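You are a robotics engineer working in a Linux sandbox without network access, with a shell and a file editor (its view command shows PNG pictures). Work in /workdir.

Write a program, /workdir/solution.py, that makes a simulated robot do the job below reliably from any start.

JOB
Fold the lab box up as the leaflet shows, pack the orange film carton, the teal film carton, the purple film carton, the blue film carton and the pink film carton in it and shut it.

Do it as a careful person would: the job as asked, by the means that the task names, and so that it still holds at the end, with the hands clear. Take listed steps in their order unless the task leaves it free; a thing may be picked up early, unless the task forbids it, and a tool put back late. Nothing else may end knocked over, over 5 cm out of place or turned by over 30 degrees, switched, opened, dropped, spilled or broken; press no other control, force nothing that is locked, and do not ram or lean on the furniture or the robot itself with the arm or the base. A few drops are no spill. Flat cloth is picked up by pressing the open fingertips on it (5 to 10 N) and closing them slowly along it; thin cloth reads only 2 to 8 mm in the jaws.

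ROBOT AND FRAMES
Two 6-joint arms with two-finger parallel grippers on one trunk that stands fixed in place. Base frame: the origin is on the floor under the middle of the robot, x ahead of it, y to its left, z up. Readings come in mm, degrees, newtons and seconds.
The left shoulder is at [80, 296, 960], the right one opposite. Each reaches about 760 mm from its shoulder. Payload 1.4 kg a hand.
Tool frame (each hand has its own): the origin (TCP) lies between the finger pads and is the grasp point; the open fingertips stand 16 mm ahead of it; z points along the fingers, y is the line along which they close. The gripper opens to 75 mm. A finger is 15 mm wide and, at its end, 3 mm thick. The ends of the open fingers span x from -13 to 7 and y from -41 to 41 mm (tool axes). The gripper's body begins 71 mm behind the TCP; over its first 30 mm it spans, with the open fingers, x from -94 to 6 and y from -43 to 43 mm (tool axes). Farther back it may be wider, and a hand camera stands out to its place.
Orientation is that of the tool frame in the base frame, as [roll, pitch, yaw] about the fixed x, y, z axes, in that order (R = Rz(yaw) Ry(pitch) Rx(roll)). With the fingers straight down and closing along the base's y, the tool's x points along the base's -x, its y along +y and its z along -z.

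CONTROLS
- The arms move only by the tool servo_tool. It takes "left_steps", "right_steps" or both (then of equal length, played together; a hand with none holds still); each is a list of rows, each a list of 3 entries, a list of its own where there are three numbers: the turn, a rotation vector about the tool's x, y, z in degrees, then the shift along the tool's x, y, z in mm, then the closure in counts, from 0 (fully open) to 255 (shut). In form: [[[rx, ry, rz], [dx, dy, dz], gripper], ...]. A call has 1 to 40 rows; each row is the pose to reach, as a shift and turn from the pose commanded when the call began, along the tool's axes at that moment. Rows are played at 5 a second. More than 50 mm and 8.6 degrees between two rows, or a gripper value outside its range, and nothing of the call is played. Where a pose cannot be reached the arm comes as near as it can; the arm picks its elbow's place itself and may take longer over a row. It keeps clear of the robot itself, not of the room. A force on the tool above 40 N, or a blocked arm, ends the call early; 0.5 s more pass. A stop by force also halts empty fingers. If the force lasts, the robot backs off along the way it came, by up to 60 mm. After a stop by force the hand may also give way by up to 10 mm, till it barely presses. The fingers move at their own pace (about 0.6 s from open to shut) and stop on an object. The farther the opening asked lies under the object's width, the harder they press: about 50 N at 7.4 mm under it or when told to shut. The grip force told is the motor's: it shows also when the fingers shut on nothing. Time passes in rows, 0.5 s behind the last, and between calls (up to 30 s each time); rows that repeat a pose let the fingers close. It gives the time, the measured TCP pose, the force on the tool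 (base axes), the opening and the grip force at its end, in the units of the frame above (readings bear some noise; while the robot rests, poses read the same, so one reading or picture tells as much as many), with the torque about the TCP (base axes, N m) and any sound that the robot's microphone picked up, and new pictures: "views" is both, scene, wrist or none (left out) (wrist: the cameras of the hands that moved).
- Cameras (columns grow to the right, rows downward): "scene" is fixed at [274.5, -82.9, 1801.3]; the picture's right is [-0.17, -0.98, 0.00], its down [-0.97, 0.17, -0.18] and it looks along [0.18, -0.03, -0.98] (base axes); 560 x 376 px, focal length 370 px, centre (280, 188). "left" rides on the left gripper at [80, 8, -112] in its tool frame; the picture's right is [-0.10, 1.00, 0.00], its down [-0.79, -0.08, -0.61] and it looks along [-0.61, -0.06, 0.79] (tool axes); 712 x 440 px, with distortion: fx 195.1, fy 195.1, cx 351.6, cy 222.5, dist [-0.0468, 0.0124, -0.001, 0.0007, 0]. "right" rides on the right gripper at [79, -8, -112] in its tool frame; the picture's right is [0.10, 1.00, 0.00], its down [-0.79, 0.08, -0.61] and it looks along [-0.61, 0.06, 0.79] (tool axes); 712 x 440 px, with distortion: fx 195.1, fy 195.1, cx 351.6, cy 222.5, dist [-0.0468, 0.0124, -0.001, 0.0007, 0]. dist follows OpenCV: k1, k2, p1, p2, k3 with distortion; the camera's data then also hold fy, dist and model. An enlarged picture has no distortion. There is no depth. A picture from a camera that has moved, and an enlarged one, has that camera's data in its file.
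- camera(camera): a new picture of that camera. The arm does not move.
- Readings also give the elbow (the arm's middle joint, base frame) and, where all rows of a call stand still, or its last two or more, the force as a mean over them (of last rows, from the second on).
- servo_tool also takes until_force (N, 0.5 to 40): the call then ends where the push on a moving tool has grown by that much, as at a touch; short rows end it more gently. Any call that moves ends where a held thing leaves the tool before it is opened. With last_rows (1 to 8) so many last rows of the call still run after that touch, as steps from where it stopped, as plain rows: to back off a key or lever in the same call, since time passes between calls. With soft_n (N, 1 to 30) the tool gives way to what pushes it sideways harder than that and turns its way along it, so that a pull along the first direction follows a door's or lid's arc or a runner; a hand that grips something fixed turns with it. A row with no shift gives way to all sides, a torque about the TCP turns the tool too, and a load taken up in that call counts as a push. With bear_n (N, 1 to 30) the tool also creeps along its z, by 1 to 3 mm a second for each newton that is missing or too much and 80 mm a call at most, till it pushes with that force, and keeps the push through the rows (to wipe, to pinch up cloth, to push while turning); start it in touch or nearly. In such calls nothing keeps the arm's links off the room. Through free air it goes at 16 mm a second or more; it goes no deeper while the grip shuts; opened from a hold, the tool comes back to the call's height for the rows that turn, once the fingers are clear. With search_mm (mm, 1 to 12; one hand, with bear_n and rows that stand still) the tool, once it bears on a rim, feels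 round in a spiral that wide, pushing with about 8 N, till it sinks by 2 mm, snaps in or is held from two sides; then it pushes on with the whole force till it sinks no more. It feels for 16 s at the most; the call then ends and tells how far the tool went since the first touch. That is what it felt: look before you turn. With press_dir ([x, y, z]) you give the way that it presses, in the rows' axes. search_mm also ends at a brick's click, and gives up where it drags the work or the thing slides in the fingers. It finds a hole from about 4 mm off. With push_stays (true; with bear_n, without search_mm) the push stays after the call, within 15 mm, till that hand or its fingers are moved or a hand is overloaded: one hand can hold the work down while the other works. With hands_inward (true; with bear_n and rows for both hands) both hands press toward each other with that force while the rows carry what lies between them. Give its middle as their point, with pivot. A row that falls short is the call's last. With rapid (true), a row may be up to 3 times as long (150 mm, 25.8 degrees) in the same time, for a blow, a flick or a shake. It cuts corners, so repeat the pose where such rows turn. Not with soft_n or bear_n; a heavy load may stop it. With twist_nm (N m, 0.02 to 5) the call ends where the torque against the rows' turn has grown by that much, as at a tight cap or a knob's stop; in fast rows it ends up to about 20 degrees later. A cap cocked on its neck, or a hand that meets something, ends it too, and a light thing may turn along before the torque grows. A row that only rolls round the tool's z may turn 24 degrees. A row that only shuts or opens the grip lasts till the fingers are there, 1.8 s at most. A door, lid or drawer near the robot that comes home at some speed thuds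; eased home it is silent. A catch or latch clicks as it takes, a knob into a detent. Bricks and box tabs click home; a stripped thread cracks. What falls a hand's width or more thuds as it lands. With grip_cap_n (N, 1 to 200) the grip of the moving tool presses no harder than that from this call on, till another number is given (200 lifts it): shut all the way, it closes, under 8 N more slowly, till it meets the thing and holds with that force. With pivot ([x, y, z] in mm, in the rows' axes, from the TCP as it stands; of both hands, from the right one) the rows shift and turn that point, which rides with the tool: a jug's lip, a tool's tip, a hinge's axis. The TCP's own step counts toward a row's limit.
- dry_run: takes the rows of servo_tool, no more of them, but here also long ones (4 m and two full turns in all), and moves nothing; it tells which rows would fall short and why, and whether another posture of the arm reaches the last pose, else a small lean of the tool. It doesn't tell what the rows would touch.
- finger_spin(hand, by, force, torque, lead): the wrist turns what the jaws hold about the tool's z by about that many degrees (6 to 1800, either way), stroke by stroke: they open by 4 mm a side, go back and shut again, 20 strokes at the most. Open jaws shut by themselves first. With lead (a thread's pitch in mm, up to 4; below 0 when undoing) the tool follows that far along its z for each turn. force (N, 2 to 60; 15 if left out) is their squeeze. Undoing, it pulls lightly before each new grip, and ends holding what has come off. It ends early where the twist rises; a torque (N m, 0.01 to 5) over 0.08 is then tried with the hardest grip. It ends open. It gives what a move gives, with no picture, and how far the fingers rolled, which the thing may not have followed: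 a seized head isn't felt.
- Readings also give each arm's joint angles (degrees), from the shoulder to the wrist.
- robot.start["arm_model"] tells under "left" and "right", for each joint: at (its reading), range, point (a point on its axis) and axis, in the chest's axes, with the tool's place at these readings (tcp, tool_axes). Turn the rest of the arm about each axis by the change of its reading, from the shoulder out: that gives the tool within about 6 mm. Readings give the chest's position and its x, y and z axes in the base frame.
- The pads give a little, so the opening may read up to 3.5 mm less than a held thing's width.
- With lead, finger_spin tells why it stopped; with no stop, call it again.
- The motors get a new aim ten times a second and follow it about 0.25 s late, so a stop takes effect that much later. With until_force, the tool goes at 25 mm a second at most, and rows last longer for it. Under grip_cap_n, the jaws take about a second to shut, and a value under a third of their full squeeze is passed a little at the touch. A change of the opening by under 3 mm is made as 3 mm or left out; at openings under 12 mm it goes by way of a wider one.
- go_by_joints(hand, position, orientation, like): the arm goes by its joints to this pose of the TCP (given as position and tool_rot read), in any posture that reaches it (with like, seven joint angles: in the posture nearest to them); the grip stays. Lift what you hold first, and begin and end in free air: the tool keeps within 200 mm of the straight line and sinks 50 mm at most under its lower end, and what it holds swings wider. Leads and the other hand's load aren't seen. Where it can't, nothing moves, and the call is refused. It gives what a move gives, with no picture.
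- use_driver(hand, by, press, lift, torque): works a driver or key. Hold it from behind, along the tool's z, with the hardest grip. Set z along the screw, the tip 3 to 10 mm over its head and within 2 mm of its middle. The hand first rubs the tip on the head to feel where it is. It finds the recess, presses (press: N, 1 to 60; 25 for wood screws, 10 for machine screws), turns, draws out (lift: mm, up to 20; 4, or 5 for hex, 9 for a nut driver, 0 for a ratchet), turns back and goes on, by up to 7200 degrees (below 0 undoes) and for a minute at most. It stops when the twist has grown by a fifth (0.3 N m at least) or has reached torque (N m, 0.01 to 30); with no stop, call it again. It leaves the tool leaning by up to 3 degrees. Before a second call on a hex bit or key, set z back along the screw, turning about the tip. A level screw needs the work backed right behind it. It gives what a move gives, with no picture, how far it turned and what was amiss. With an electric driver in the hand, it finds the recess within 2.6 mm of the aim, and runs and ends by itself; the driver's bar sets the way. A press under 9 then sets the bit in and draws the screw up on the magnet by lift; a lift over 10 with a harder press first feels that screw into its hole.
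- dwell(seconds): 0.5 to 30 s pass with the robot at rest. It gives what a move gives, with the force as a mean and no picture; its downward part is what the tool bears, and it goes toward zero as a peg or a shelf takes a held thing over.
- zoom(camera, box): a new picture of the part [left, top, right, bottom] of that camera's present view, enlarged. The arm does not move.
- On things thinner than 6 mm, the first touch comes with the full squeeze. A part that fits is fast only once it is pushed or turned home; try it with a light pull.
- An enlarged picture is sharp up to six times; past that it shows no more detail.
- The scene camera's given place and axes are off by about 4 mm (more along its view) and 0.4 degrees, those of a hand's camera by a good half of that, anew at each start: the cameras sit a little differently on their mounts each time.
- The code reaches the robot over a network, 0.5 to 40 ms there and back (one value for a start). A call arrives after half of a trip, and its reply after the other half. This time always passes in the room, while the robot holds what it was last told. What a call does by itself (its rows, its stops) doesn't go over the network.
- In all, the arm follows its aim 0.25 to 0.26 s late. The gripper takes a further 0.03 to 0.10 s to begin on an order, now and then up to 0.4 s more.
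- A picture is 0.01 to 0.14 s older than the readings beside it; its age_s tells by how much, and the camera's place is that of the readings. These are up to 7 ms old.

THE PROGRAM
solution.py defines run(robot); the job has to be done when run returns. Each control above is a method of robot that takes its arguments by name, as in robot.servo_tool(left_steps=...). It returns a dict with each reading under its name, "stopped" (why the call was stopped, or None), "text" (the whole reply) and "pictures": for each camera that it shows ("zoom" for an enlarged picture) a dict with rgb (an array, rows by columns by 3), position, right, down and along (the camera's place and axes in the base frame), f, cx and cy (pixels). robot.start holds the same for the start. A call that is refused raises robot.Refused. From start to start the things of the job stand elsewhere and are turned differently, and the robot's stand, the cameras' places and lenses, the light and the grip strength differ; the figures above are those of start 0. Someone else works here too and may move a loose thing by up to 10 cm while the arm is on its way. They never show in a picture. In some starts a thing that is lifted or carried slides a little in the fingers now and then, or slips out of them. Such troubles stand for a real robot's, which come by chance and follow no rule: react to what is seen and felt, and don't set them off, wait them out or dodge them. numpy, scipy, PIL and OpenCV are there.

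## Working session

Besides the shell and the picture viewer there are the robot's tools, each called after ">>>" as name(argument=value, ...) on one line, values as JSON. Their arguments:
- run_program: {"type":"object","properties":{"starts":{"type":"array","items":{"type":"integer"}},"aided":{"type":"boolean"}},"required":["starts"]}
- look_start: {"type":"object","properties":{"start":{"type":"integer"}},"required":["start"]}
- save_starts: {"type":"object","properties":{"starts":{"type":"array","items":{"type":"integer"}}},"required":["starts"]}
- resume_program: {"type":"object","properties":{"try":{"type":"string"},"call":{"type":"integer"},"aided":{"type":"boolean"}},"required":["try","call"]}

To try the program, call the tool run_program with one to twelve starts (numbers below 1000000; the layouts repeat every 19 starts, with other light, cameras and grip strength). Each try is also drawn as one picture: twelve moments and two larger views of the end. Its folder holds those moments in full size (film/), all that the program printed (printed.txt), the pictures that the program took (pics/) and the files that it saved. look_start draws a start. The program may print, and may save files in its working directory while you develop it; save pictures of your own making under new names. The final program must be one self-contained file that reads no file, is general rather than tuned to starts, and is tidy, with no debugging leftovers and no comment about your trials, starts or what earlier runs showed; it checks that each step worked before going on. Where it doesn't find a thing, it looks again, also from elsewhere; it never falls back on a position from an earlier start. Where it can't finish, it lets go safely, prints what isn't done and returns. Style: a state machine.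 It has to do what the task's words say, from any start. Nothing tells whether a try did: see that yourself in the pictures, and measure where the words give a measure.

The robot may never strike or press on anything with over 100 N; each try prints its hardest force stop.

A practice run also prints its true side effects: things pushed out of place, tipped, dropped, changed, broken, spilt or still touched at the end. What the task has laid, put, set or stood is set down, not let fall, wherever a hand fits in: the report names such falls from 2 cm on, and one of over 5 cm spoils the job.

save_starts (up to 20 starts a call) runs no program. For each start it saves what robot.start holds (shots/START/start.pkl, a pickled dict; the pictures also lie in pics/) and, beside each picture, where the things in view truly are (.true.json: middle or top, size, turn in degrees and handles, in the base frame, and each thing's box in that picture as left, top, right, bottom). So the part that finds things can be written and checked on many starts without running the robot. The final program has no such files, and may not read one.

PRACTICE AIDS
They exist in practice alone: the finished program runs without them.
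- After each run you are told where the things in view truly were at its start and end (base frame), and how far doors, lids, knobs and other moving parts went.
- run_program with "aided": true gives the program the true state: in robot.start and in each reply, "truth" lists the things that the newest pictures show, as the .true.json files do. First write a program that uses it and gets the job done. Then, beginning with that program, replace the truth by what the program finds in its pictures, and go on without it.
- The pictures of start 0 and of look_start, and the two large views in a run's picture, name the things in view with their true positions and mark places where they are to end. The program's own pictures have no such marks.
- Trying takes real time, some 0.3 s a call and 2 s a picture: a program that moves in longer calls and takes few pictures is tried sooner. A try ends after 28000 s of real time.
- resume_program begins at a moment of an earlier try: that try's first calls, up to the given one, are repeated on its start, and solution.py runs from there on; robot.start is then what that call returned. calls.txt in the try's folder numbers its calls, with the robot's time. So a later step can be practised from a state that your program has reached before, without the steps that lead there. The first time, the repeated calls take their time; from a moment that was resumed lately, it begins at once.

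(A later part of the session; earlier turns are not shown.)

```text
truly, at the start (base frame, mm): lab box middle [292.0, -72.0, 741.0], turned 142.0 degrees; orange film carton middle [465.0, 285.0, 754.0], turned -122.0 degrees; lab box inside top [291.0, -74.0, 743.0], turned 142.0 degrees; teal film carton middle [530.0, 81.0, 754.0], turned -98.0 degrees; purple film carton middle [446.0, 164.0, 754.0], turned 44.0 degrees; blue film carton middle [499.0, -98.0, 758.0], turned 1.0 degrees; pink film carton middle [461.0, -169.0, 758.0], turned 158.0 degrees; lab box right front ear middle [273.0, 73.0, 741.0], turned to -0.0 degrees (shut 90.0, open 0.0); lab box inner wall middle [389.0, 49.0, 741.0], turned to -0.0 degrees (shut 90.0, open 0.0); lab box wall top middle [372.0, 28.0, 741.0], turned to -0.0 degrees (shut 90.0, open 0.0); lab box front wall middle [355.0, 7.0, 741.0], turned to -0.0 degrees (shut 90.0, open 0.0); lab box right side middle [210.0, -7.0, 741.0], turned to 0.0 degrees (shut 90.0, open 0.0); lab box left lid wing middle [244.0, -288.0, 741.0], turned to 0.0 degrees (shut 90.0, open 0.0); lab box left front ear middle [439.0, -58.0, 741.0], turned to -0.0 degrees (shut 90.0, open 0.0); lab box right back ear middle [148.0, -86.0, 741.0], turned to 0.0 degrees (shut 90.0, open 0.0); lab box left side middle [375.0, -138.0, 741.0], turned to -0.0 degrees (shut 90.0, open 0.0)
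truly, at the end (base frame, mm): lab box middle [347.0, 22.0, 741.0], turned -178.0 degrees; lab box inside top [347.0, 20.0, 743.0], turned -178.0 degrees; yellow-dotted cap middle [315.0, 425.0, 746.0], turned 90.0 degrees; blue-dotted cap middle [410.0, 425.0, 746.0], turned 90.0 degrees; lab box wall top middle [345.0, 95.0, 790.0], turned to 84.7 degrees (shut 90.0, open 0.0); lab box front wall middle [344.0, 99.0, 766.0], turned to 89.4 degrees (shut 90.0, open 0.0); green-taped lens middle [315.0, 515.0, 773.0], turned -105.0 degrees; lab box inner wall middle [345.0, 91.0, 766.0], turned to 94.4 degrees (shut 90.0, open 0.0); lab box lid flap middle [345.0, 87.0, 769.0], turned to 86.7 degrees (shut 90.0, open 0.0); lab box left front ear middle [397.0, 97.0, 766.0], turned to 89.6 degrees (shut 90.0, open 0.0); green-dotted cap middle [220.0, 485.0, 746.0], turned 90.0 degrees; white-taped lens middle [415.0, 515.0, 776.0], turned -95.0 degrees; lab box back wall middle [349.0, -56.0, 766.0], turned to 87.4 degrees (shut 90.0, open 0.0); lab box left back ear middle [404.0, -50.0, 766.0], turned to 89.4 degrees (shut 90.0, open 0.0); lab box lid middle [347.0, 15.0, 789.0], turned to 93.0 degrees (shut 90.0, open 0.0); lab box right side middle [265.0, 19.0, 766.0], turned to 89.6 degrees (shut 90.0, open 0.0)
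truly, parts that move: lab box right front ear turns from 90 (shut) to 0 (open) degrees: -0 at the start, -24.1 to 145.6 on the way, 89.6 at the end; lab box inner wall turns from 90 (shut) to 0 (open) degrees: -0 at the start, -0 to 108.5 on the way, 94.4 at the end; lab box wall top turns from 90 (shut) to 0 (open) degrees: -0 at the start, -0.1 to 96.4 on the way, 84.7 at the end; lab box front wall turns from 90 (shut) to 0 (open) degrees: -0 at the start, -0.1 to 90.5 on the way, 89.4 at the end; lab box right side turns from 90 (shut) to 0 (open) degrees: 0 at the start, 0 to 144.8 on the way, 89.6 at the end; lab box left lid wing turns from 90 (shut) to 0 (open) degrees: 0 at the start, 0 to 149.7 on the way, 89 at the end; lab box left front ear turns from 90 (shut) to 0 (open) degrees: -0 at the start, -27.9 to 142.1 on the way, 89.6 at the end; lab box right back ear turns from 90 (shut) to 0 (open) degrees: 0 at the start, -24.1 to 152.2 on the way, 89.5 at the end
The box is folded, packed and shut.

start 221: the program ran to its end; ended at 2056 s after 940 calls; force stops 1, the hardest at 40 N; side effects: none; picture: runs/135_start221/film.png
truly, at the start (base frame, mm): lab box middle [414.0, -12.0, 741.0], turned 174.0 degrees; orange film carton middle [643.0, 249.0, 754.0], turned 26.0 degrees; lab box inside top [414.0, -14.0, 743.0], turned 174.0 degrees; teal film carton middle [616.0, -1.0, 754.0], turned 43.0 degrees; purple film carton middle [565.0, 201.0, 754.0], turned -82.0 degrees; blue film carton middle [587.0, 91.0, 758.0], turned -44.0 degrees; pink film carton middle [645.0, -113.0, 758.0], turned -165.0 degrees; green-dotted cap middle [320.0, 535.0, 746.0], turned 90.0 degrees; green-taped lens middle [415.0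, 565.0, 773.0], turned -105.0 degrees; grey lens cup middle [320.0, 625.0, 750.0], turned 90.0 degrees; lab box right back ear middle [298.0, -100.0, 741.0], turned to 0.0 degrees (shut 90.0, open 0.0); yellow-dotted cap middle [415.0, 475.0, 746.0], turned 90.0 degrees; blue-taped lens middle [415.0, 660.0, 769.0], turned -80.0 degrees; lab box back wall middle [403.0, -113.0, 741.0], turned to -0.0 degrees (shut 90.0, open 0.0); lab box right lid wing middle [297.0, -200.0, 741.0], turned to 0.0 degrees (shut 90.0, open 0.0); lab box right side middle [309.0, -1.0, 741.0], turned to 0.0 degrees (shut 90.0, open 0.0)
truly, at the end (base frame, mm): lab box middle [349.0, 47.0, 741.0], turned 177.0 degrees; lab box inside top [349.0, 45.0, 743.0], turned 177.0 degrees; lab box wall top middle [353.0, 120.0, 790.0], turned to 80.0 degrees (shut 90.0, open 0.0); lab box right front ear middle [301.0, 123.0, 766.0], turned to 89.6 degrees (shut 90.0, open 0.0); lab box front wall middle [354.0, 123.0, 766.0], turned to 89.5 degrees (shut 90.0, open 0.0); lab box inner wall middle [353.0, 116.0, 767.0], turned to 99.0 degrees (shut 90.0, open 0.0); lab box lid flap middle [353.0, 112.0, 768.0], turned to 86.3 degrees (shut 90.0, open 0.0); yellow-dotted cap middle [415.0, 475.0, 746.0], turned 90.0 degrees; lab box lid middle [349.0, 40.0, 788.0], turned to 93.4 degrees (shut 90.0, open 0.0); lab box right side middle [268.0, 51.0, 766.0], turned to 89.7 degrees (shut 90.0, open 0.0); lab box right lid wing middle [272.0, 47.0, 770.0], turned to 89.2 degrees (shut 90.0, open 0.0); lab box back wall middle [345.0, -31.0, 766.0], turned to 87.4 degrees (shut 90.0, open 0.0); blue-dotted cap middle [510.0, 475.0, 746.0], turned 90.0 degrees; lab box left side middle [431.0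, 42.0, 766.0], turned to 89.7 degrees (shut 90.0, open 0.0); lab box left back ear middle [400.0, -29.0, 766.0], turned to 89.7 degrees (shut 90.0, open 0.0); white-taped lens middle [515.0, 565.0, 776.0], turned -95.0 degrees
truly, parts that move: lab box right back ear turns from 90 (shut) to 0 (open) degrees: 0 at the start, -27.4 to 155.5 on the way, 90.6 at the end; lab box back wall turns from 90 (shut) to 0 (open) degrees: -0 at the start, -0.5 to 90.7 on the way, 87.4 at the end; lab box right lid wing turns from 90 (shut) to 0 (open) degrees: 0 at the start, 0 to 153.2 on the way, 89.2 at the end; lab box right side turns from 90 (shut) to 0 (open) degrees: 0 at the start, 0 to 145.9 on the way, 89.7 at the end; lab box lid turns from 90 (shut) to 0 (open) degrees: 0 at the start, -19.5 to 93.4 on the way, 93.4 at the end; lab box left back ear turns from 90 (shut) to 0 (open) degrees: 0 at the start, -29 to 153.3 on the way, 89.7 at the end; lab box lid flap turns from 90 (shut) to 0 (open) degrees: 0 at the start, 0 to 111.1 on the way, 86.3 at the end; lab box left lid wing turns from 90 (shut) to 0 (open) degrees: 0 at the start, 0 to 148.6 on the way, 88.5 at the end
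The box is folded, packed and shut.

start 222: the program ran to its end; ended at 1919 s after 871 calls; force stops 0; side effects: none; picture: runs/135_start222/film.png
truly, at the start (base frame, mm): lab box middle [344.0, 214.0, 741.0], turned -173.0 degrees; orange film carton middle [551.0, 400.0, 754.0], turned 104.0 degrees; lab box inside top [344.0, 212.0, 743.0], turned -173.0 degrees; teal film carton middle [559.0, 214.0, 754.0], turned -109.0 degrees; purple film carton middle [533.0, -38.0, 754.0], turned 22.0 degrees; blue film carton middle [426.0, -185.0, 758.0], turned 164.0 degrees; pink film carton middle [520.0, -145.0, 758.0], turned 71.0 degrees; lab box right side middle [239.0, 200.0, 741.0], turned to -0.0 degrees (shut 90.0, open 0.0); lab box front wall middle [331.0, 314.0, 741.0], turned to -0.0 degrees (shut 90.0, open 0.0); lab box back wall middle [357.0, 114.0, 741.0], turned to -0.0 degrees (shut 90.0, open 0.0); lab box wall top middle [327.0, 341.0, 741.0], turned to -0.0 degrees (shut 90.0, open 0.0); lab box left side middle [448.0, 227.0, 741.0], turned to -0.0 degrees (shut 90.0, open 0.0); lab box right front ear middle [226.0, 302.0, 741.0], turned to -0.0 degrees (shut 90.0, open 0.0); lab box right back ear middle [252.0, 101.0, 741.0], turned to 0.0 degrees (shut 90.0, open 0.0); lab box inner wall middle [324.0, 368.0, 741.0], turned to 0.0 degrees (shut 90.0, open 0.0); lab box left front ear middle [435.0, 329.0, 741.0], turned to -0.0 degrees (shut 90.0, open 0.0)
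truly, at the end (base frame, mm): lab box middle [345.0, 19.0, 741.0], turned -180.0 degrees; lab box inside top [345.0, 17.0, 743.0], turned -180.0 degrees; lab box wall top middle [344.0, 92.0, 789.0], turned to 93.5 degrees (shut 90.0, open 0.0); lab box front wall middle [344.0, 96.0, 766.0], turned to 89.4 degrees (shut 90.0, open 0.0); lab box inner wall middle [344.0, 89.0, 765.0], turned to 85.7 degrees (shut 90.0, open 0.0); lab box back wall middle [346.0, -59.0, 766.0], turned to 87.5 degrees (shut 90.0, open 0.0); blue-dotted cap middle [410.0, 525.0, 746.0], turned 90.0 degrees; lab box left back ear middle [400.0, -54.0, 766.0], turned to 89.6 degrees (shut 90.0, open 0.0); lab box lid middle [345.0, 12.0, 786.0], turned to 95.0 degrees (shut 90.0, open 0.0); lab box right side middle [263.0, 18.0, 766.0], turned to 89.8 degrees (shut 90.0, open 0.0); lab box right lid wing middle [268.0, 13.0, 768.0], turned to 89.4 degrees (shut 90.0, open 0.0); lab box left side middle [427.0, 20.0, 766.0], turned to 89.7 degrees (shut 90.0, open 0.0); lab box left lid wing middle [422.0, 15.0, 768.0], turned to 90.3 degrees (shut 90.0, open 0.0); green-taped lens middle [315.0, 615.0, 773.0], turned -105.0 degrees; white-taped lens middle [415.0, 615.0, 776.0], turned -95.0 degrees; grey lens cup middle [220.0, 675.0, 750.0], turned 90.0 degrees
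truly, parts that move: lab box right side turns from 90 (shut) to 0 (open) degrees: -0 at the start, -0 to 146.5 on the way, 89.8 at the end; lab box front wall turns from 90 (shut) to 0 (open) degrees: -0 at the start, -0.1 to 90.5 on the way, 89.4 at the end; lab box back wall turns from 90 (shut) to 0 (open) degrees: -0 at the start, -0.2 to 90.5 on the way, 87.5 at the end; lab box wall top turns from 90 (shut) to 0 (open) degrees: -0 at the start, -0.4 to 95 on the way, 93.5 at the end; lab box left side turns from 90 (shut) to 0 (open) degrees: -0 at the start, -0 to 147.7 on the way, 89.7 at the end; lab box right front ear turns from 90 (shut) to 0 (open) degrees: -0 at the start, -27.9 to 144.3 on the way, 89.6 at the end; lab box right back ear turns from 90 (shut) to 0 (open) degrees: 0 at the start, -27.9 to 153.9 on the way, 89.4 at the end; lab box inner wall turns from 90 (shut) to 0 (open) degrees: 0 at the start, 0 to 129.1 on the way, 85.7 at the end
The box is folded, packed and shut.

start 223: the program ran to its end; ended at 1913 s after 873 calls; force stops 0; side effects: none; picture: runs/135_start223/film.png
truly, at the start (base frame, mm): lab box middle [308.0, 26.0, 741.0], turned 161.0 degrees; orange film carton middle [526.0, 178.0, 754.0], turned 161.0 degrees; lab box inside top [307.0, 24.0, 743.0], turned 161.0 degrees; teal film carton middle [524.0, -42.0, 754.0], turned -97.0 degrees; purple film carton middle [462.0, 332.0, 754.0], turned 165.0 degrees; blue film carton middle [510.0, -135.0, 758.0], turned 142.0 degrees; pink film carton middle [598.0, -271.0, 758.0], turned 32.0 degrees; lab box inner wall middle [357.0, 173.0, 741.0], turned to 0.0 degrees (shut 90.0, open 0.0); lab box wall top middle [349.0, 147.0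, 741.0], turned to -0.0 degrees (shut 90.0, open 0.0); lab box front wall middle [340.0, 122.0, 741.0], turned to -0.0 degrees (shut 90.0, open 0.0); lab box left front ear middle [441.0, 89.0, 741.0], turned to -0.0 degrees (shut 90.0, open 0.0); lab box right front ear middle [241.0, 157.0, 741.0], turned to -0.0 degrees (shut 90.0, open 0.0); lab box left side middle [408.0, -8.0, 741.0], turned to -0.0 degrees (shut 90.0, open 0.0); blue-dotted cap middle [410.0, 475.0, 746.0], turned 90.0 degrees; lab box right side middle [208.0, 60.0, 741.0], turned to 0.0 degrees (shut 90.0, open 0.0); lab box lid flap middle [216.0, -246.0, 741.0], turned to 0.0 degrees (shut 90.0, open 0.0)
truly, at the end (base frame, mm): lab box middle [344.0, 24.0, 741.0], turned -177.0 degrees; lab box inside top [344.0, 22.0, 743.0], turned -177.0 degrees; lab box wall top middle [340.0, 97.0, 789.0], turned to 91.0 degrees (shut 90.0, open 0.0); yellow-dotted cap middle [315.0, 475.0, 746.0], turned 90.0 degrees; lab box front wall middle [340.0, 101.0, 766.0], turned to 89.4 degrees (shut 90.0, open 0.0); lab box inner wall middle [340.0, 94.0, 766.0], turned to 88.2 degrees (shut 90.0, open 0.0); blue-dotted cap middle [410.0, 475.0, 746.0], turned 90.0 degrees; lab box back wall middle [349.0, -53.0, 766.0], turned to 87.8 degrees (shut 90.0, open 0.0); green-taped lens middle [315.0, 565.0, 773.0], turned -105.0 degrees; green-dotted cap middle [220.0, 535.0, 746.0], turned 90.0 degrees; lab box left back ear middle [403.0, -46.0, 766.0], turned to 89.9 degrees (shut 90.0, open 0.0); lab box lid middle [345.0, 17.0, 786.0], turned to 94.7 degrees (shut 90.0, open 0.0); lab box right side middle [263.0, 19.0, 766.0], turned to 89.7 degrees (shut 90.0, open 0.0); lab box right lid wing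 middle [267.0, 15.0, 768.0], turned to 89.6 degrees (shut 90.0, open 0.0); lab box left side middle [426.0, 29.0, 766.0], turned to 89.7 degrees (shut 90.0, open 0.0); grey lens cup middle [220.0, 625.0, 750.0], turned 90.0 degrees
truly, parts that move: lab box inner wall turns from 90 (shut) to 0 (open) degrees: 0 at the start, 0 to 125.3 on the way, 88.2 at the end; lab box wall top turns from 90 (shut) to 0 (open) degrees: -0 at the start, -2.1 to 92.6 on the way, 91 at the end; lab box front wall turns from 90 (shut) to 0 (open) degrees: -0 at the start, -0.1 to 90.6 on the way, 89.4 at the end; lab box left front ear turns from 90 (shut) to 0 (open) degrees: -0 at the start, -26.6 to 138.7 on the way, 89.6 at the end; lab box right front ear turns from 90 (shut) to 0 (open) degrees: -0 at the start, -26.9 to 145.9 on the way, 89.6 at the end; lab box left side turns from 90 (shut) to 0 (open) degrees: -0 at the start, -0 to 145.7 on the way, 89.7 at the end; lab box right side turns from 90 (shut) to 0 (open) degrees: 0 at the start, 0 to 145.8 on the way, 89.7 at the end; lab box lid flap turns from 90 (shut) to 0 (open) degrees: 0 at the start, 0 to 110.1 on the way, 85 at the end
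The box is folded, packed and shut.

start 224: the program ran to its end; ended at 1931 s after 874 calls; force stops 0; side effects: none; picture: runs/135_start224/film.png
truly, at the start (base frame, mm): lab box middle [301.0, 6.0, 741.0], turned -167.0 degrees; orange film carton middle [490.0, 275.0, 754.0], turned -97.0 degrees; lab box inside top [301.0, 5.0, 743.0], turned -167.0 degrees; teal film carton middle [542.0, 130.0, 754.0], turned -90.0 degrees; purple film carton middle [508.0, -42.0, 754.0], turned -28.0 degrees; blue film carton middle [536.0, -143.0, 758.0], turned -37.0 degrees; pink film carton middle [593.0, -268.0, 758.0], turned 38.0 degrees; green-taped lens middle [315.0, 565.0, 773.0], turned -105.0 degrees; white-taped lens middle [415.0, 565.0, 776.0], turned -95.0 degrees; yellow-dotted cap middle [315.0, 475.0, 746.0], turned 90.0 degrees; lab box lid middle [345.0, -185.0, 741.0], turned to 0.0 degrees (shut 90.0, open 0.0); blue-dotted cap middle [410.0, 475.0, 746.0], turned 90.0 degrees; lab box lid flap middle [365.0, -273.0, 741.0], turned to 0.0 degrees (shut 90.0, open 0.0); lab box right lid wing middle [252.0, -209.0, 741.0], turned to 0.0 degrees (shut 90.0, open 0.0); lab box left lid wing middle [438.0, -166.0, 741.0], turned to 0.0 degrees (shut 90.0, open 0.0); green-dotted cap middle [220.0, 535.0, 746.0], turned 90.0 degrees
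truly, at the end (base frame, mm): lab box middle [364.0, 12.0, 741.0], turned -175.0 degrees; lab box inside top [365.0, 10.0, 743.0], turned -175.0 degrees; lab box wall top middle [358.0, 85.0, 790.0], turned to 88.5 degrees (shut 90.0, open 0.0); blue-dotted cap middle [410.0, 475.0, 746.0], turned 90.0 degrees; lab box front wall middle [358.0, 88.0, 766.0], turned to 89.4 degrees (shut 90.0, open 0.0); lab box inner wall middle [359.0, 81.0, 766.0], turned to 90.6 degrees (shut 90.0, open 0.0); lab box lid flap middle [359.0, 77.0, 766.0], turned to 85.8 degrees (shut 90.0, open 0.0); lab box back wall middle [371.0, -66.0, 766.0], turned to 87.5 degrees (shut 90.0, open 0.0); green-taped lens middle [315.0, 565.0, 773.0], turned -105.0 degrees; lab box left back ear middle [425.0, -57.0, 766.0], turned to 89.5 degrees (shut 90.0, open 0.0); white-taped lens middle [415.0, 565.0, 776.0], turned -95.0 degrees; lab box lid middle [365.0, 5.0, 788.0], turned to 93.9 degrees (shut 90.0, open 0.0); lab box right side middle [283.0, 5.0, 766.0], turned to 89.6 degrees (shut 90.0, open 0.0); lab box right lid wing middle [288.0, 1.0, 769.0], turned to 89.3 degrees (shut 90.0, open 0.0); lab box left side middle [446.0, 19.0, 766.0], turned to 89.6 degrees (shut 90.0, open 0.0); lab box left lid wing middle [442.0, 14.0, 769.0], turned to 87.8 degrees (shut 90.0, open 0.0)
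truly, parts that move: lab box lid turns from 90 (shut) to 0 (open) degrees: 0 at the start, -19 to 93.9 on the way, 93.9 at the end; lab box lid flap turns from 90 (shut) to 0 (open) degrees: 0 at the start, 0 to 112.3 on the way, 85.8 at the end; lab box right lid wing turns from 90 (shut) to 0 (open) degrees: 0 at the start, 0 to 152.9 on the way, 89.3 at the end; lab box left lid wing turns from 90 (shut) to 0 (open) degrees: 0 at the start, 0 to 151.5 on the way, 87.8 at the end; lab box back wall turns from 90 (shut) to 0 (open) degrees: -0 at the start, -1.1 to 90.5 on the way, 87.5 at the end; lab box right back ear turns from 90 (shut) to 0 (open) degrees: 0 at the start, -27.9 to 152.5 on the way, 89.4 at the end; lab box left back ear turns from 90 (shut) to 0 (open) degrees: 0 at the start, -27.6 to 152.8 on the way, 89.5 at the end; lab box inner wall turns from 90 (shut) to 0 (open) degrees: 0 at the start, 0 to 126.3 on the way, 90.6 at the end
The box is folded, packed and shut.

start 225: the program ran to its end; ended at 2140 s after 921 calls; force stops 1, the hardest at 40 N; side effects: none; picture: runs/135_start225/film.png
truly, at the start (base frame, mm): lab box middle [308.0, 1.0, 741.0], turned -161.0 degrees; orange film carton middle [442.0, 168.0, 754.0], turned -90.0 degrees; lab box inside top [309.0, -1.0, 743.0], turned -161.0 degrees; teal film carton middle [546.0, 31.0, 754.0], turned -67.0 degrees; purple film carton middle [549.0, -65.0, 754.0], turned 73.0 degrees; blue film carton middle [540.0, -246.0, 758.0], turned 4.0 degrees; pink film carton middle [543.0, -338.0, 758.0], turned 111.0 degrees; lab box front wall middle [275.0, 96.0, 741.0], turned to -0.0 degrees (shut 90.0, open 0.0); lab box wall top middle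 [266.0, 121.0, 741.0], turned to -0.0 degrees (shut 90.0, open 0.0); lab box inner wall middle [257.0, 147.0, 741.0], turned to 0.0 degrees (shut 90.0, open 0.0); lab box right front ear middle [175.0, 62.0, 741.0], turned to -0.0 degrees (shut 90.0, open 0.0); lab box right side middle [209.0, -34.0, 741.0], turned to -0.0 degrees (shut 90.0, open 0.0); lab box left front ear middle [374.0, 132.0, 741.0], turned to -0.0 degrees (shut 90.0, open 0.0); lab box left side middle [408.0, 35.0, 741.0], turned to -0.0 degrees (shut 90.0, open 0.0); lab box back wall middle [342.0, -95.0, 741.0], turned to -0.0 degrees (shut 90.0, open 0.0); lab box right back ear middle [242.0, -129.0, 741.0], turned to 0.0 degrees (shut 90.0, open 0.0)
truly, at the end (base frame, mm): lab box middle [349.0, 25.0, 741.0], turned -179.0 degrees; lab box inside top [349.0, 23.0, 743.0], turned -179.0 degrees; yellow-dotted cap middle [315.0, 375.0, 746.0], turned 90.0 degrees; blue-dotted cap middle [410.0, 375.0, 746.0], turned 90.0 degrees; green-taped lens middle [315.0, 465.0, 773.0], turned -105.0 degrees; white-taped lens middle [415.0, 465.0, 776.0], turned -95.0 degrees; lab box wall top middle [348.0, 98.0, 789.0], turned to 93.2 degrees (shut 90.0, open 0.0); green-dotted cap middle [220.0, 435.0, 746.0], turned 90.0 degrees; lab box front wall middle [348.0, 102.0, 766.0], turned to 89.4 degrees (shut 90.0, open 0.0); lab box inner wall middle [348.0, 95.0, 765.0], turned to 86.0 degrees (shut 90.0, open 0.0); lab box back wall middle [351.0, -53.0, 766.0], turned to 87.5 degrees (shut 90.0, open 0.0); blue-taped lens middle [315.0, 560.0, 769.0], turned -80.0 degrees; lab box left back ear middle [405.0, -48.0, 766.0], turned to 89.4 degrees (shut 90.0, open 0.0); lab box lid middle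 [350.0, 18.0, 787.0], turned to 94.8 degrees (shut 90.0, open 0.0); yellow-taped lens middle [415.0, 560.0, 763.0], turned -70.0 degrees; lab box right side middle [268.0, 23.0, 766.0], turned to 89.7 degrees (shut 90.0, open 0.0)
truly, parts that move: lab box front wall turns from 90 (shut) to 0 (open) degrees: -0 at the start, -0.1 to 90.6 on the way, 89.4 at the end; lab box wall top turns from 90 (shut) to 0 (open) degrees: -0 at the start, -0.2 to 97.3 on the way, 93.2 at the end; lab box inner wall turns from 90 (shut) to 0 (open) degrees: 0 at the start, 0 to 110.5 on the way, 86 at the end; lab box right front ear turns from 90 (shut) to 0 (open) degrees: -0 at the start, -24.1 to 145.4 on the way, 89.6 at the end; lab box right side turns from 90 (shut) to 0 (open) degrees: -0 at the start, -0 to 144.8 on the way, 89.7 at the end; lab box left front ear turns from 90 (shut) to 0 (open) degrees: -0 at the start, -13.8 to 143.9 on the way, 89.6 at the end; lab box left side turns from 90 (shut) to 0 (open) degrees: -0 at the start, -0 to 141.1 on the way, 89.7 at the end; lab box back wall turns from 90 (shut) to 0 (open) degrees: -0 at the start, -0.1 to 90.5 on the way, 87.5 at the end
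The box is folded, packed and shut.
```

```bash
cd /workdir; ./sm 135 | sed 's/#place@[0-9]* //; s/#square@[0-9]* //; s/#raise@[0-9]* //'
```

```text
135_205 #clear@66 pickx4 #sides@158 #ears@291 #roll@351 click,click:clasp #crease@436 #pack@703 pickx6 no LEFT:pick TROUBLE@810( pick) pick #shut@857 #check@888 END@897 lid94 rim88
135_211 #clear@66 pickx6 no dragx3 #clear@223 #place@223 #sides@246 F40:lay_over TROUBLE@295( lay_over) F40:strokex2 #ears@416 #roll@476 LEFT:roll_front click,click:clasp #crease@562 #pack@812 pickx5 putTx2 #shut@927 #check@958 ~lidx2 TROUBLE@974(the lid does not stay shut check_lid) ~lid END@987 lid94 rim93
135_213 #clear@66 pickx5 putT #sides@196 #ears@327 #roll@387 LEFT:roll_frontx2 click,click:clasp #crease@474 #pack@722 pickx5 putT ~NBEx3 putFx3 TROUBLE@857(the pink carton does not go in lay_in) pick #shut@919 #check@950 END@959 lid94 rim87
135_214 #clear@66 pickx7 no #sides@212 #ears@345 #roll@405 click,click:clasp #crease@492 #pack@735 pickx5 #shut@852 #check@883 END@892 lid95 rim92
135_216 #clear@66 pickx5 no #sides@177 #ears@306 #roll@366 LEFT:roll_front click,click:clasp #crease@451 #pack@697 pickx6 no #shut@825 #check@854 END@863 lid95 rim93
135_217 #clear@66 pickx9 nox2 drag #sides@269 #ears@400 #roll@460 click,click:clasp #crease@546 #pack@794 pickx6 no #shut@922 #check@951 END@960 lid94 rim90
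135_218 #clear@66 pickx5 #sides@188 F40:stroke TROUBLE@191( stroke) #ears@313 #roll@373 LEFT:roll_front click,click:clasp #crease@455 #pack@701 pickx5 putT #shut@812 #check@841 END@850 lid93 rim85
135_221 #clear@66 pickx5 putTx2 no #sides@178 F40:stroke #ears@335 #roll@395 click,click:clasp #crease@486 #pack@734 pickx6 ~NBEx3 putT no #shut@864 TROUBLE@906(the flap does not go in shut) NO ~lidx2 #check@931 END@940 lid93 rim80
135_222 #clear@66 pickx4 putT #sides@173 #ears@304 #roll@364 LEFT:roll_frontx2 click,click:clasp #crease@450 #pack@706 pickx5 putT #shut@831 #check@862 END@871 lid95 rim94
135_223 #clear@66 pickx2 LEFT:settle TROUBLE@99( settle) pick #sides@170 #ears@301 #roll@361 LEFT:roll_front click,click:clasp #crease@446 #pack@692 pickx6 putT #shut@833 #check@864 END@873 lid95 rim91
135_224 #clear@66 pick LEFT:pick TROUBLE@76( pick) pickx3 putT #sides@189 #ears@319 #roll@379 click,click:clasp #crease@463 #pack@711 pickx6 no putT #shut@834 #check@865 END@874 lid94 rim88
135_225 #clear@66 pickx3 #sides@143 F40:lay_over TROUBLE@202( lay_over) NO ~FSx2 TROUBLE@245(the far side springs back to 68  set_crease) #ears@363 #roll@420 LEFT:roll_front click,click:clasp #crease@518 #pack@766 pickx5 putT #shut@881 #check@912 END@921 lid95 rim93
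```

```bash
cd /workdir && ./lg 135_start211 1000 shut; ./lg 135_start213 1800 pack; ./lg 135_start221 2500 roll; ./lg 135_start225 1500 fold_sides | head -20;  ./lg 135_start211 900 fold_sides | head -8
```

```text
== 135_start211
# shut 927 . lid 68/67 flap 72/65; lid 68/66 flap 77/65; . lid 82/83 flap 70/92; lid 83/83 flap 75/92;
# check_lid 958
look 963 l 0.81 125 back 89/? lid 76/95 flap 55/85
look 964 l 0.82 123 lid 77/95 flap 70/85
TROUBLE 974 the lid does not stay shut check_lid
look 983 l 0.79 145 back 86/? lid 79/94 flap 55/85 lid 96/94 flap 63/85;
END 987 t=2150 NBE 90 NW 89 back 88 NS 90 lid 94 flap 85 FW 93 NFE 90 rim 93 inner 86 front 89 FFE 90 FS 90 FBE 89
== 135_start213
# pack 722 722 orange l c0 [484 296 -75]; -> z5,-4 NBE 93/84; 745 teal l c0 [544 236 -90]; -> z3,-3 NBE 93/84;
look 770 l 0.86 109 FBE 92/84 NBE 93/84 770 purple l c0 [436 380 -60]; -> z6,-4 FBE 92/84 NBE 93/84;
put 793 True [344 -10 743 -90] [-7 -3 0 0] FBE 92/84 NBE 94/84; 795 blue r c15 [556 -124 45]; -> z15,-6
look 811 r 0.86 92 FBE 92/84 NBE 94/84
look 821 r 0.84 97 [6 -4 0] FBE 92/84 NBE 94/84 821 pink r c0 [544 -220 -90]; -> z15,-5
put 841 False [314 54 743 0] [-9 -2 25 0]
put 850 False [313 55 743 0] [-9 0 24 0]
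put 857 False [312 54 743 0] [-9 -2 22 0]
TROUBLE 857 the pink carton does not go in pack>pack>lay_in
held 861 [2.2 0. 0. ] [0. 0. 0.] [2 5 2 0] 11
search pink 895 pink r c0 [543 -215 -94]; -> z15,-5 FBE 91/84 NBE 93/84; FBE 91/84 NBE 93/84; {look x3}
# shut 919 FBE 91/84 NBE 93/84; . lid 68/66 flap 74/66; lid 67/64 flap 76/66; . lid 76/83 flap 74/92; lid 81/83 flap 75/92;
# check_lid 950 back 86/? lid 97/94 flap 55/86; lid 96/94 flap 65/86;
END 959 t=2027 flap 86 FS 90 lid 94 front 89 NW 90 FFE 90 back 89 rim 87 NS 90 inner 92 FW 87 NFE 90 FBE 91 NBE 91
== 135_start221
# roll_front_wall 395 . .
TEXT 450 heard: click, click roll_front_wall>press_tabs>clasp>persist .
# square_back_ears 457 . >133 . >142 .
# crease_lid 486 . . . . . . >112 . >123 . >149 . . . . >149 .
# raise_back_wall 693 .
# pack 734 734 orange l c0 [352 416 -75]; -> z6,0
look 759 l 0.63 91 NBE 96/86 759 teal r c15 [568 -136 75]; -> z5,5
held 772 [-10.8 0. -0. ] [0. 0. 0.] [-4 -2 -3 1] 2 NBE 96/86;
held 776 [-6.7 0. -0. ] [0. 0. 0.] [-8 0 1 0] 1
put 782 True [387 -6 743 91] [-8 1 0 1] FBE 90/84 NBE 95/86; 784 purple l c0 [571 208 -84]; -> no 52.4 789 purple l c0 [559 200 -82]; -> z2,-4 FBE 90/84 NBE 95/86;
look 814 l 0.87 75 FBE 90/84 NBE 95/86 814 blue l c0 [280 404 75]; -> z18,1 FBE 90/84;
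look 839 l 0.92 120 [0 -4 0] FBE 91/84 839 pink r c0 [556 -220 75]; -> z18,-6 FBE 91/84 NBE 95/84; {TIGHT joint travel x1, TIGHT joint pick x1, look x1}
# shut 864
look 869 l 0.86 275 FBE 91/84 . lid 64/66 flap 74/66; lid 66/64 flap 75/66; . lid 81/82 flap 58/92; lid 77/82 flap 76/92; lid 84/84 flap 105/92; lid 82/84 flap 60/92;
look 900 l 0.87 124 lid 77/84 flap 74/92 lid 86/87 flap 107/91; lid 87/87 flap 66/91;
TROUBLE 906 the flap does not go in shut
look 915 l NO 0.46 232 lid 45/86 flap 60/91 lid 94/93 flap 68/86; {look x1}
# check_lid 931 back 84/? lid 98/93 flap 55/86; lid 95/93 flap 65/86;
END 940 t=2056 NBE 91 back 87 NW 89 NS 90 lid 93 FBE 90 flap 86 FW 88 NFE 90 inner 99 front 90 rim 80 FFE 90 FS 89
== 135_start225
# fold_sides 143 .
TEXT 162 row 19 (left): LEFT fold_sides>lift>stroke .
TEXT 174 row 4 (left): LEFT fold_sides>lift>stroke . . >156
TEXT 202 row 34 (left): FORCE at 40 N  fold_sides>set_crease>lay_over TROUBLE
look 211 l NO 0.49 180 FS 33/66 >156
look 221 r 0.88 113 FS 76/66 FFE -20/-1 FBE -3/-1 >169 FS 67/66 FFE -20/-1 FBE -1/-1; >187 FS 68/66 FFE -20/-1 FBE -0/-1; >205 FS 68/66 FFE -20/-1 FBE -0/-1;
TROUBLE 245 the far side springs back to 68 degrees fold_sides>set_crease >156 FS 84/84 FFE -20/-1 FBE 0/-1; . . . >156 .
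# fold_ears 363 >130 . >138 . >130 . >138 . . .
# roll_front_wall 420 . …… 60 row 3 (left): LEFT roll_front_wall>roll_front>persist
TEXT 482 heard: click, click roll_front_wall>press_tabs>clasp>persist .
# square_back_ears 489 . >133 . >142 .
# crease_lid 518 . . . . . . >112 . >121 . >149 . . . . >149 .
# raise_back_wall 725 .
# pack 766 766 orange l c0 [460 284 -90]; -> z6,-3 NBE 93/86; 787 teal l c0 [544 176 -90]; -> z7,-4 NBE 93/86;
put 808 True [389 -11 743 -90] [-7 -2 0 1] NBE 93/86; 810 purple r c0 [328 -364 -90]; -> z7,1 NBE 94/86; NBE 94/86; 835 blue r c0 [541 -250 4]; -> z18,3
look 849 r 0.88 115 NBE 94/86 858 pink r c0 [540 -336 -67]; -> z18,-6 NBE 94/86; NBE 94/86; {TIGHT joint pick x1}
# shut 881 . . lid 68/65 flap 71/65; . lid 82/83 flap 61/92; lid 82/83 flap 74/92;
# check_lid 912 back 85/? lid 97/95 flap 55/85; lid 95/95 flap 69/85;
END 921 t=2140 front 89 rim 93 inner 86 NFE 90 NS 90 FFE 90 FS 90 back 88 NBE 90 NW 88 flap 85 lid 95 FBE 89 FW 94
== 135_start211
# fold_sides 246
look 259 l 0.86 193 FS 11/12
look 273 l 0.85 183 FS 21/26
look 287 l 0.87 148 FS 37/37 >156
TEXT 295 row 15 (left): FORCE at 40 N  fold_sides>set_crease>lay_over TROUBLE >156 . . .
TEXT 369 row 2 (left): LEFT fold_sides>lift>stroke>persist
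TEXT 371 row 1 (left): FORCE at 40 N  fold_sides>lift>stroke .
```

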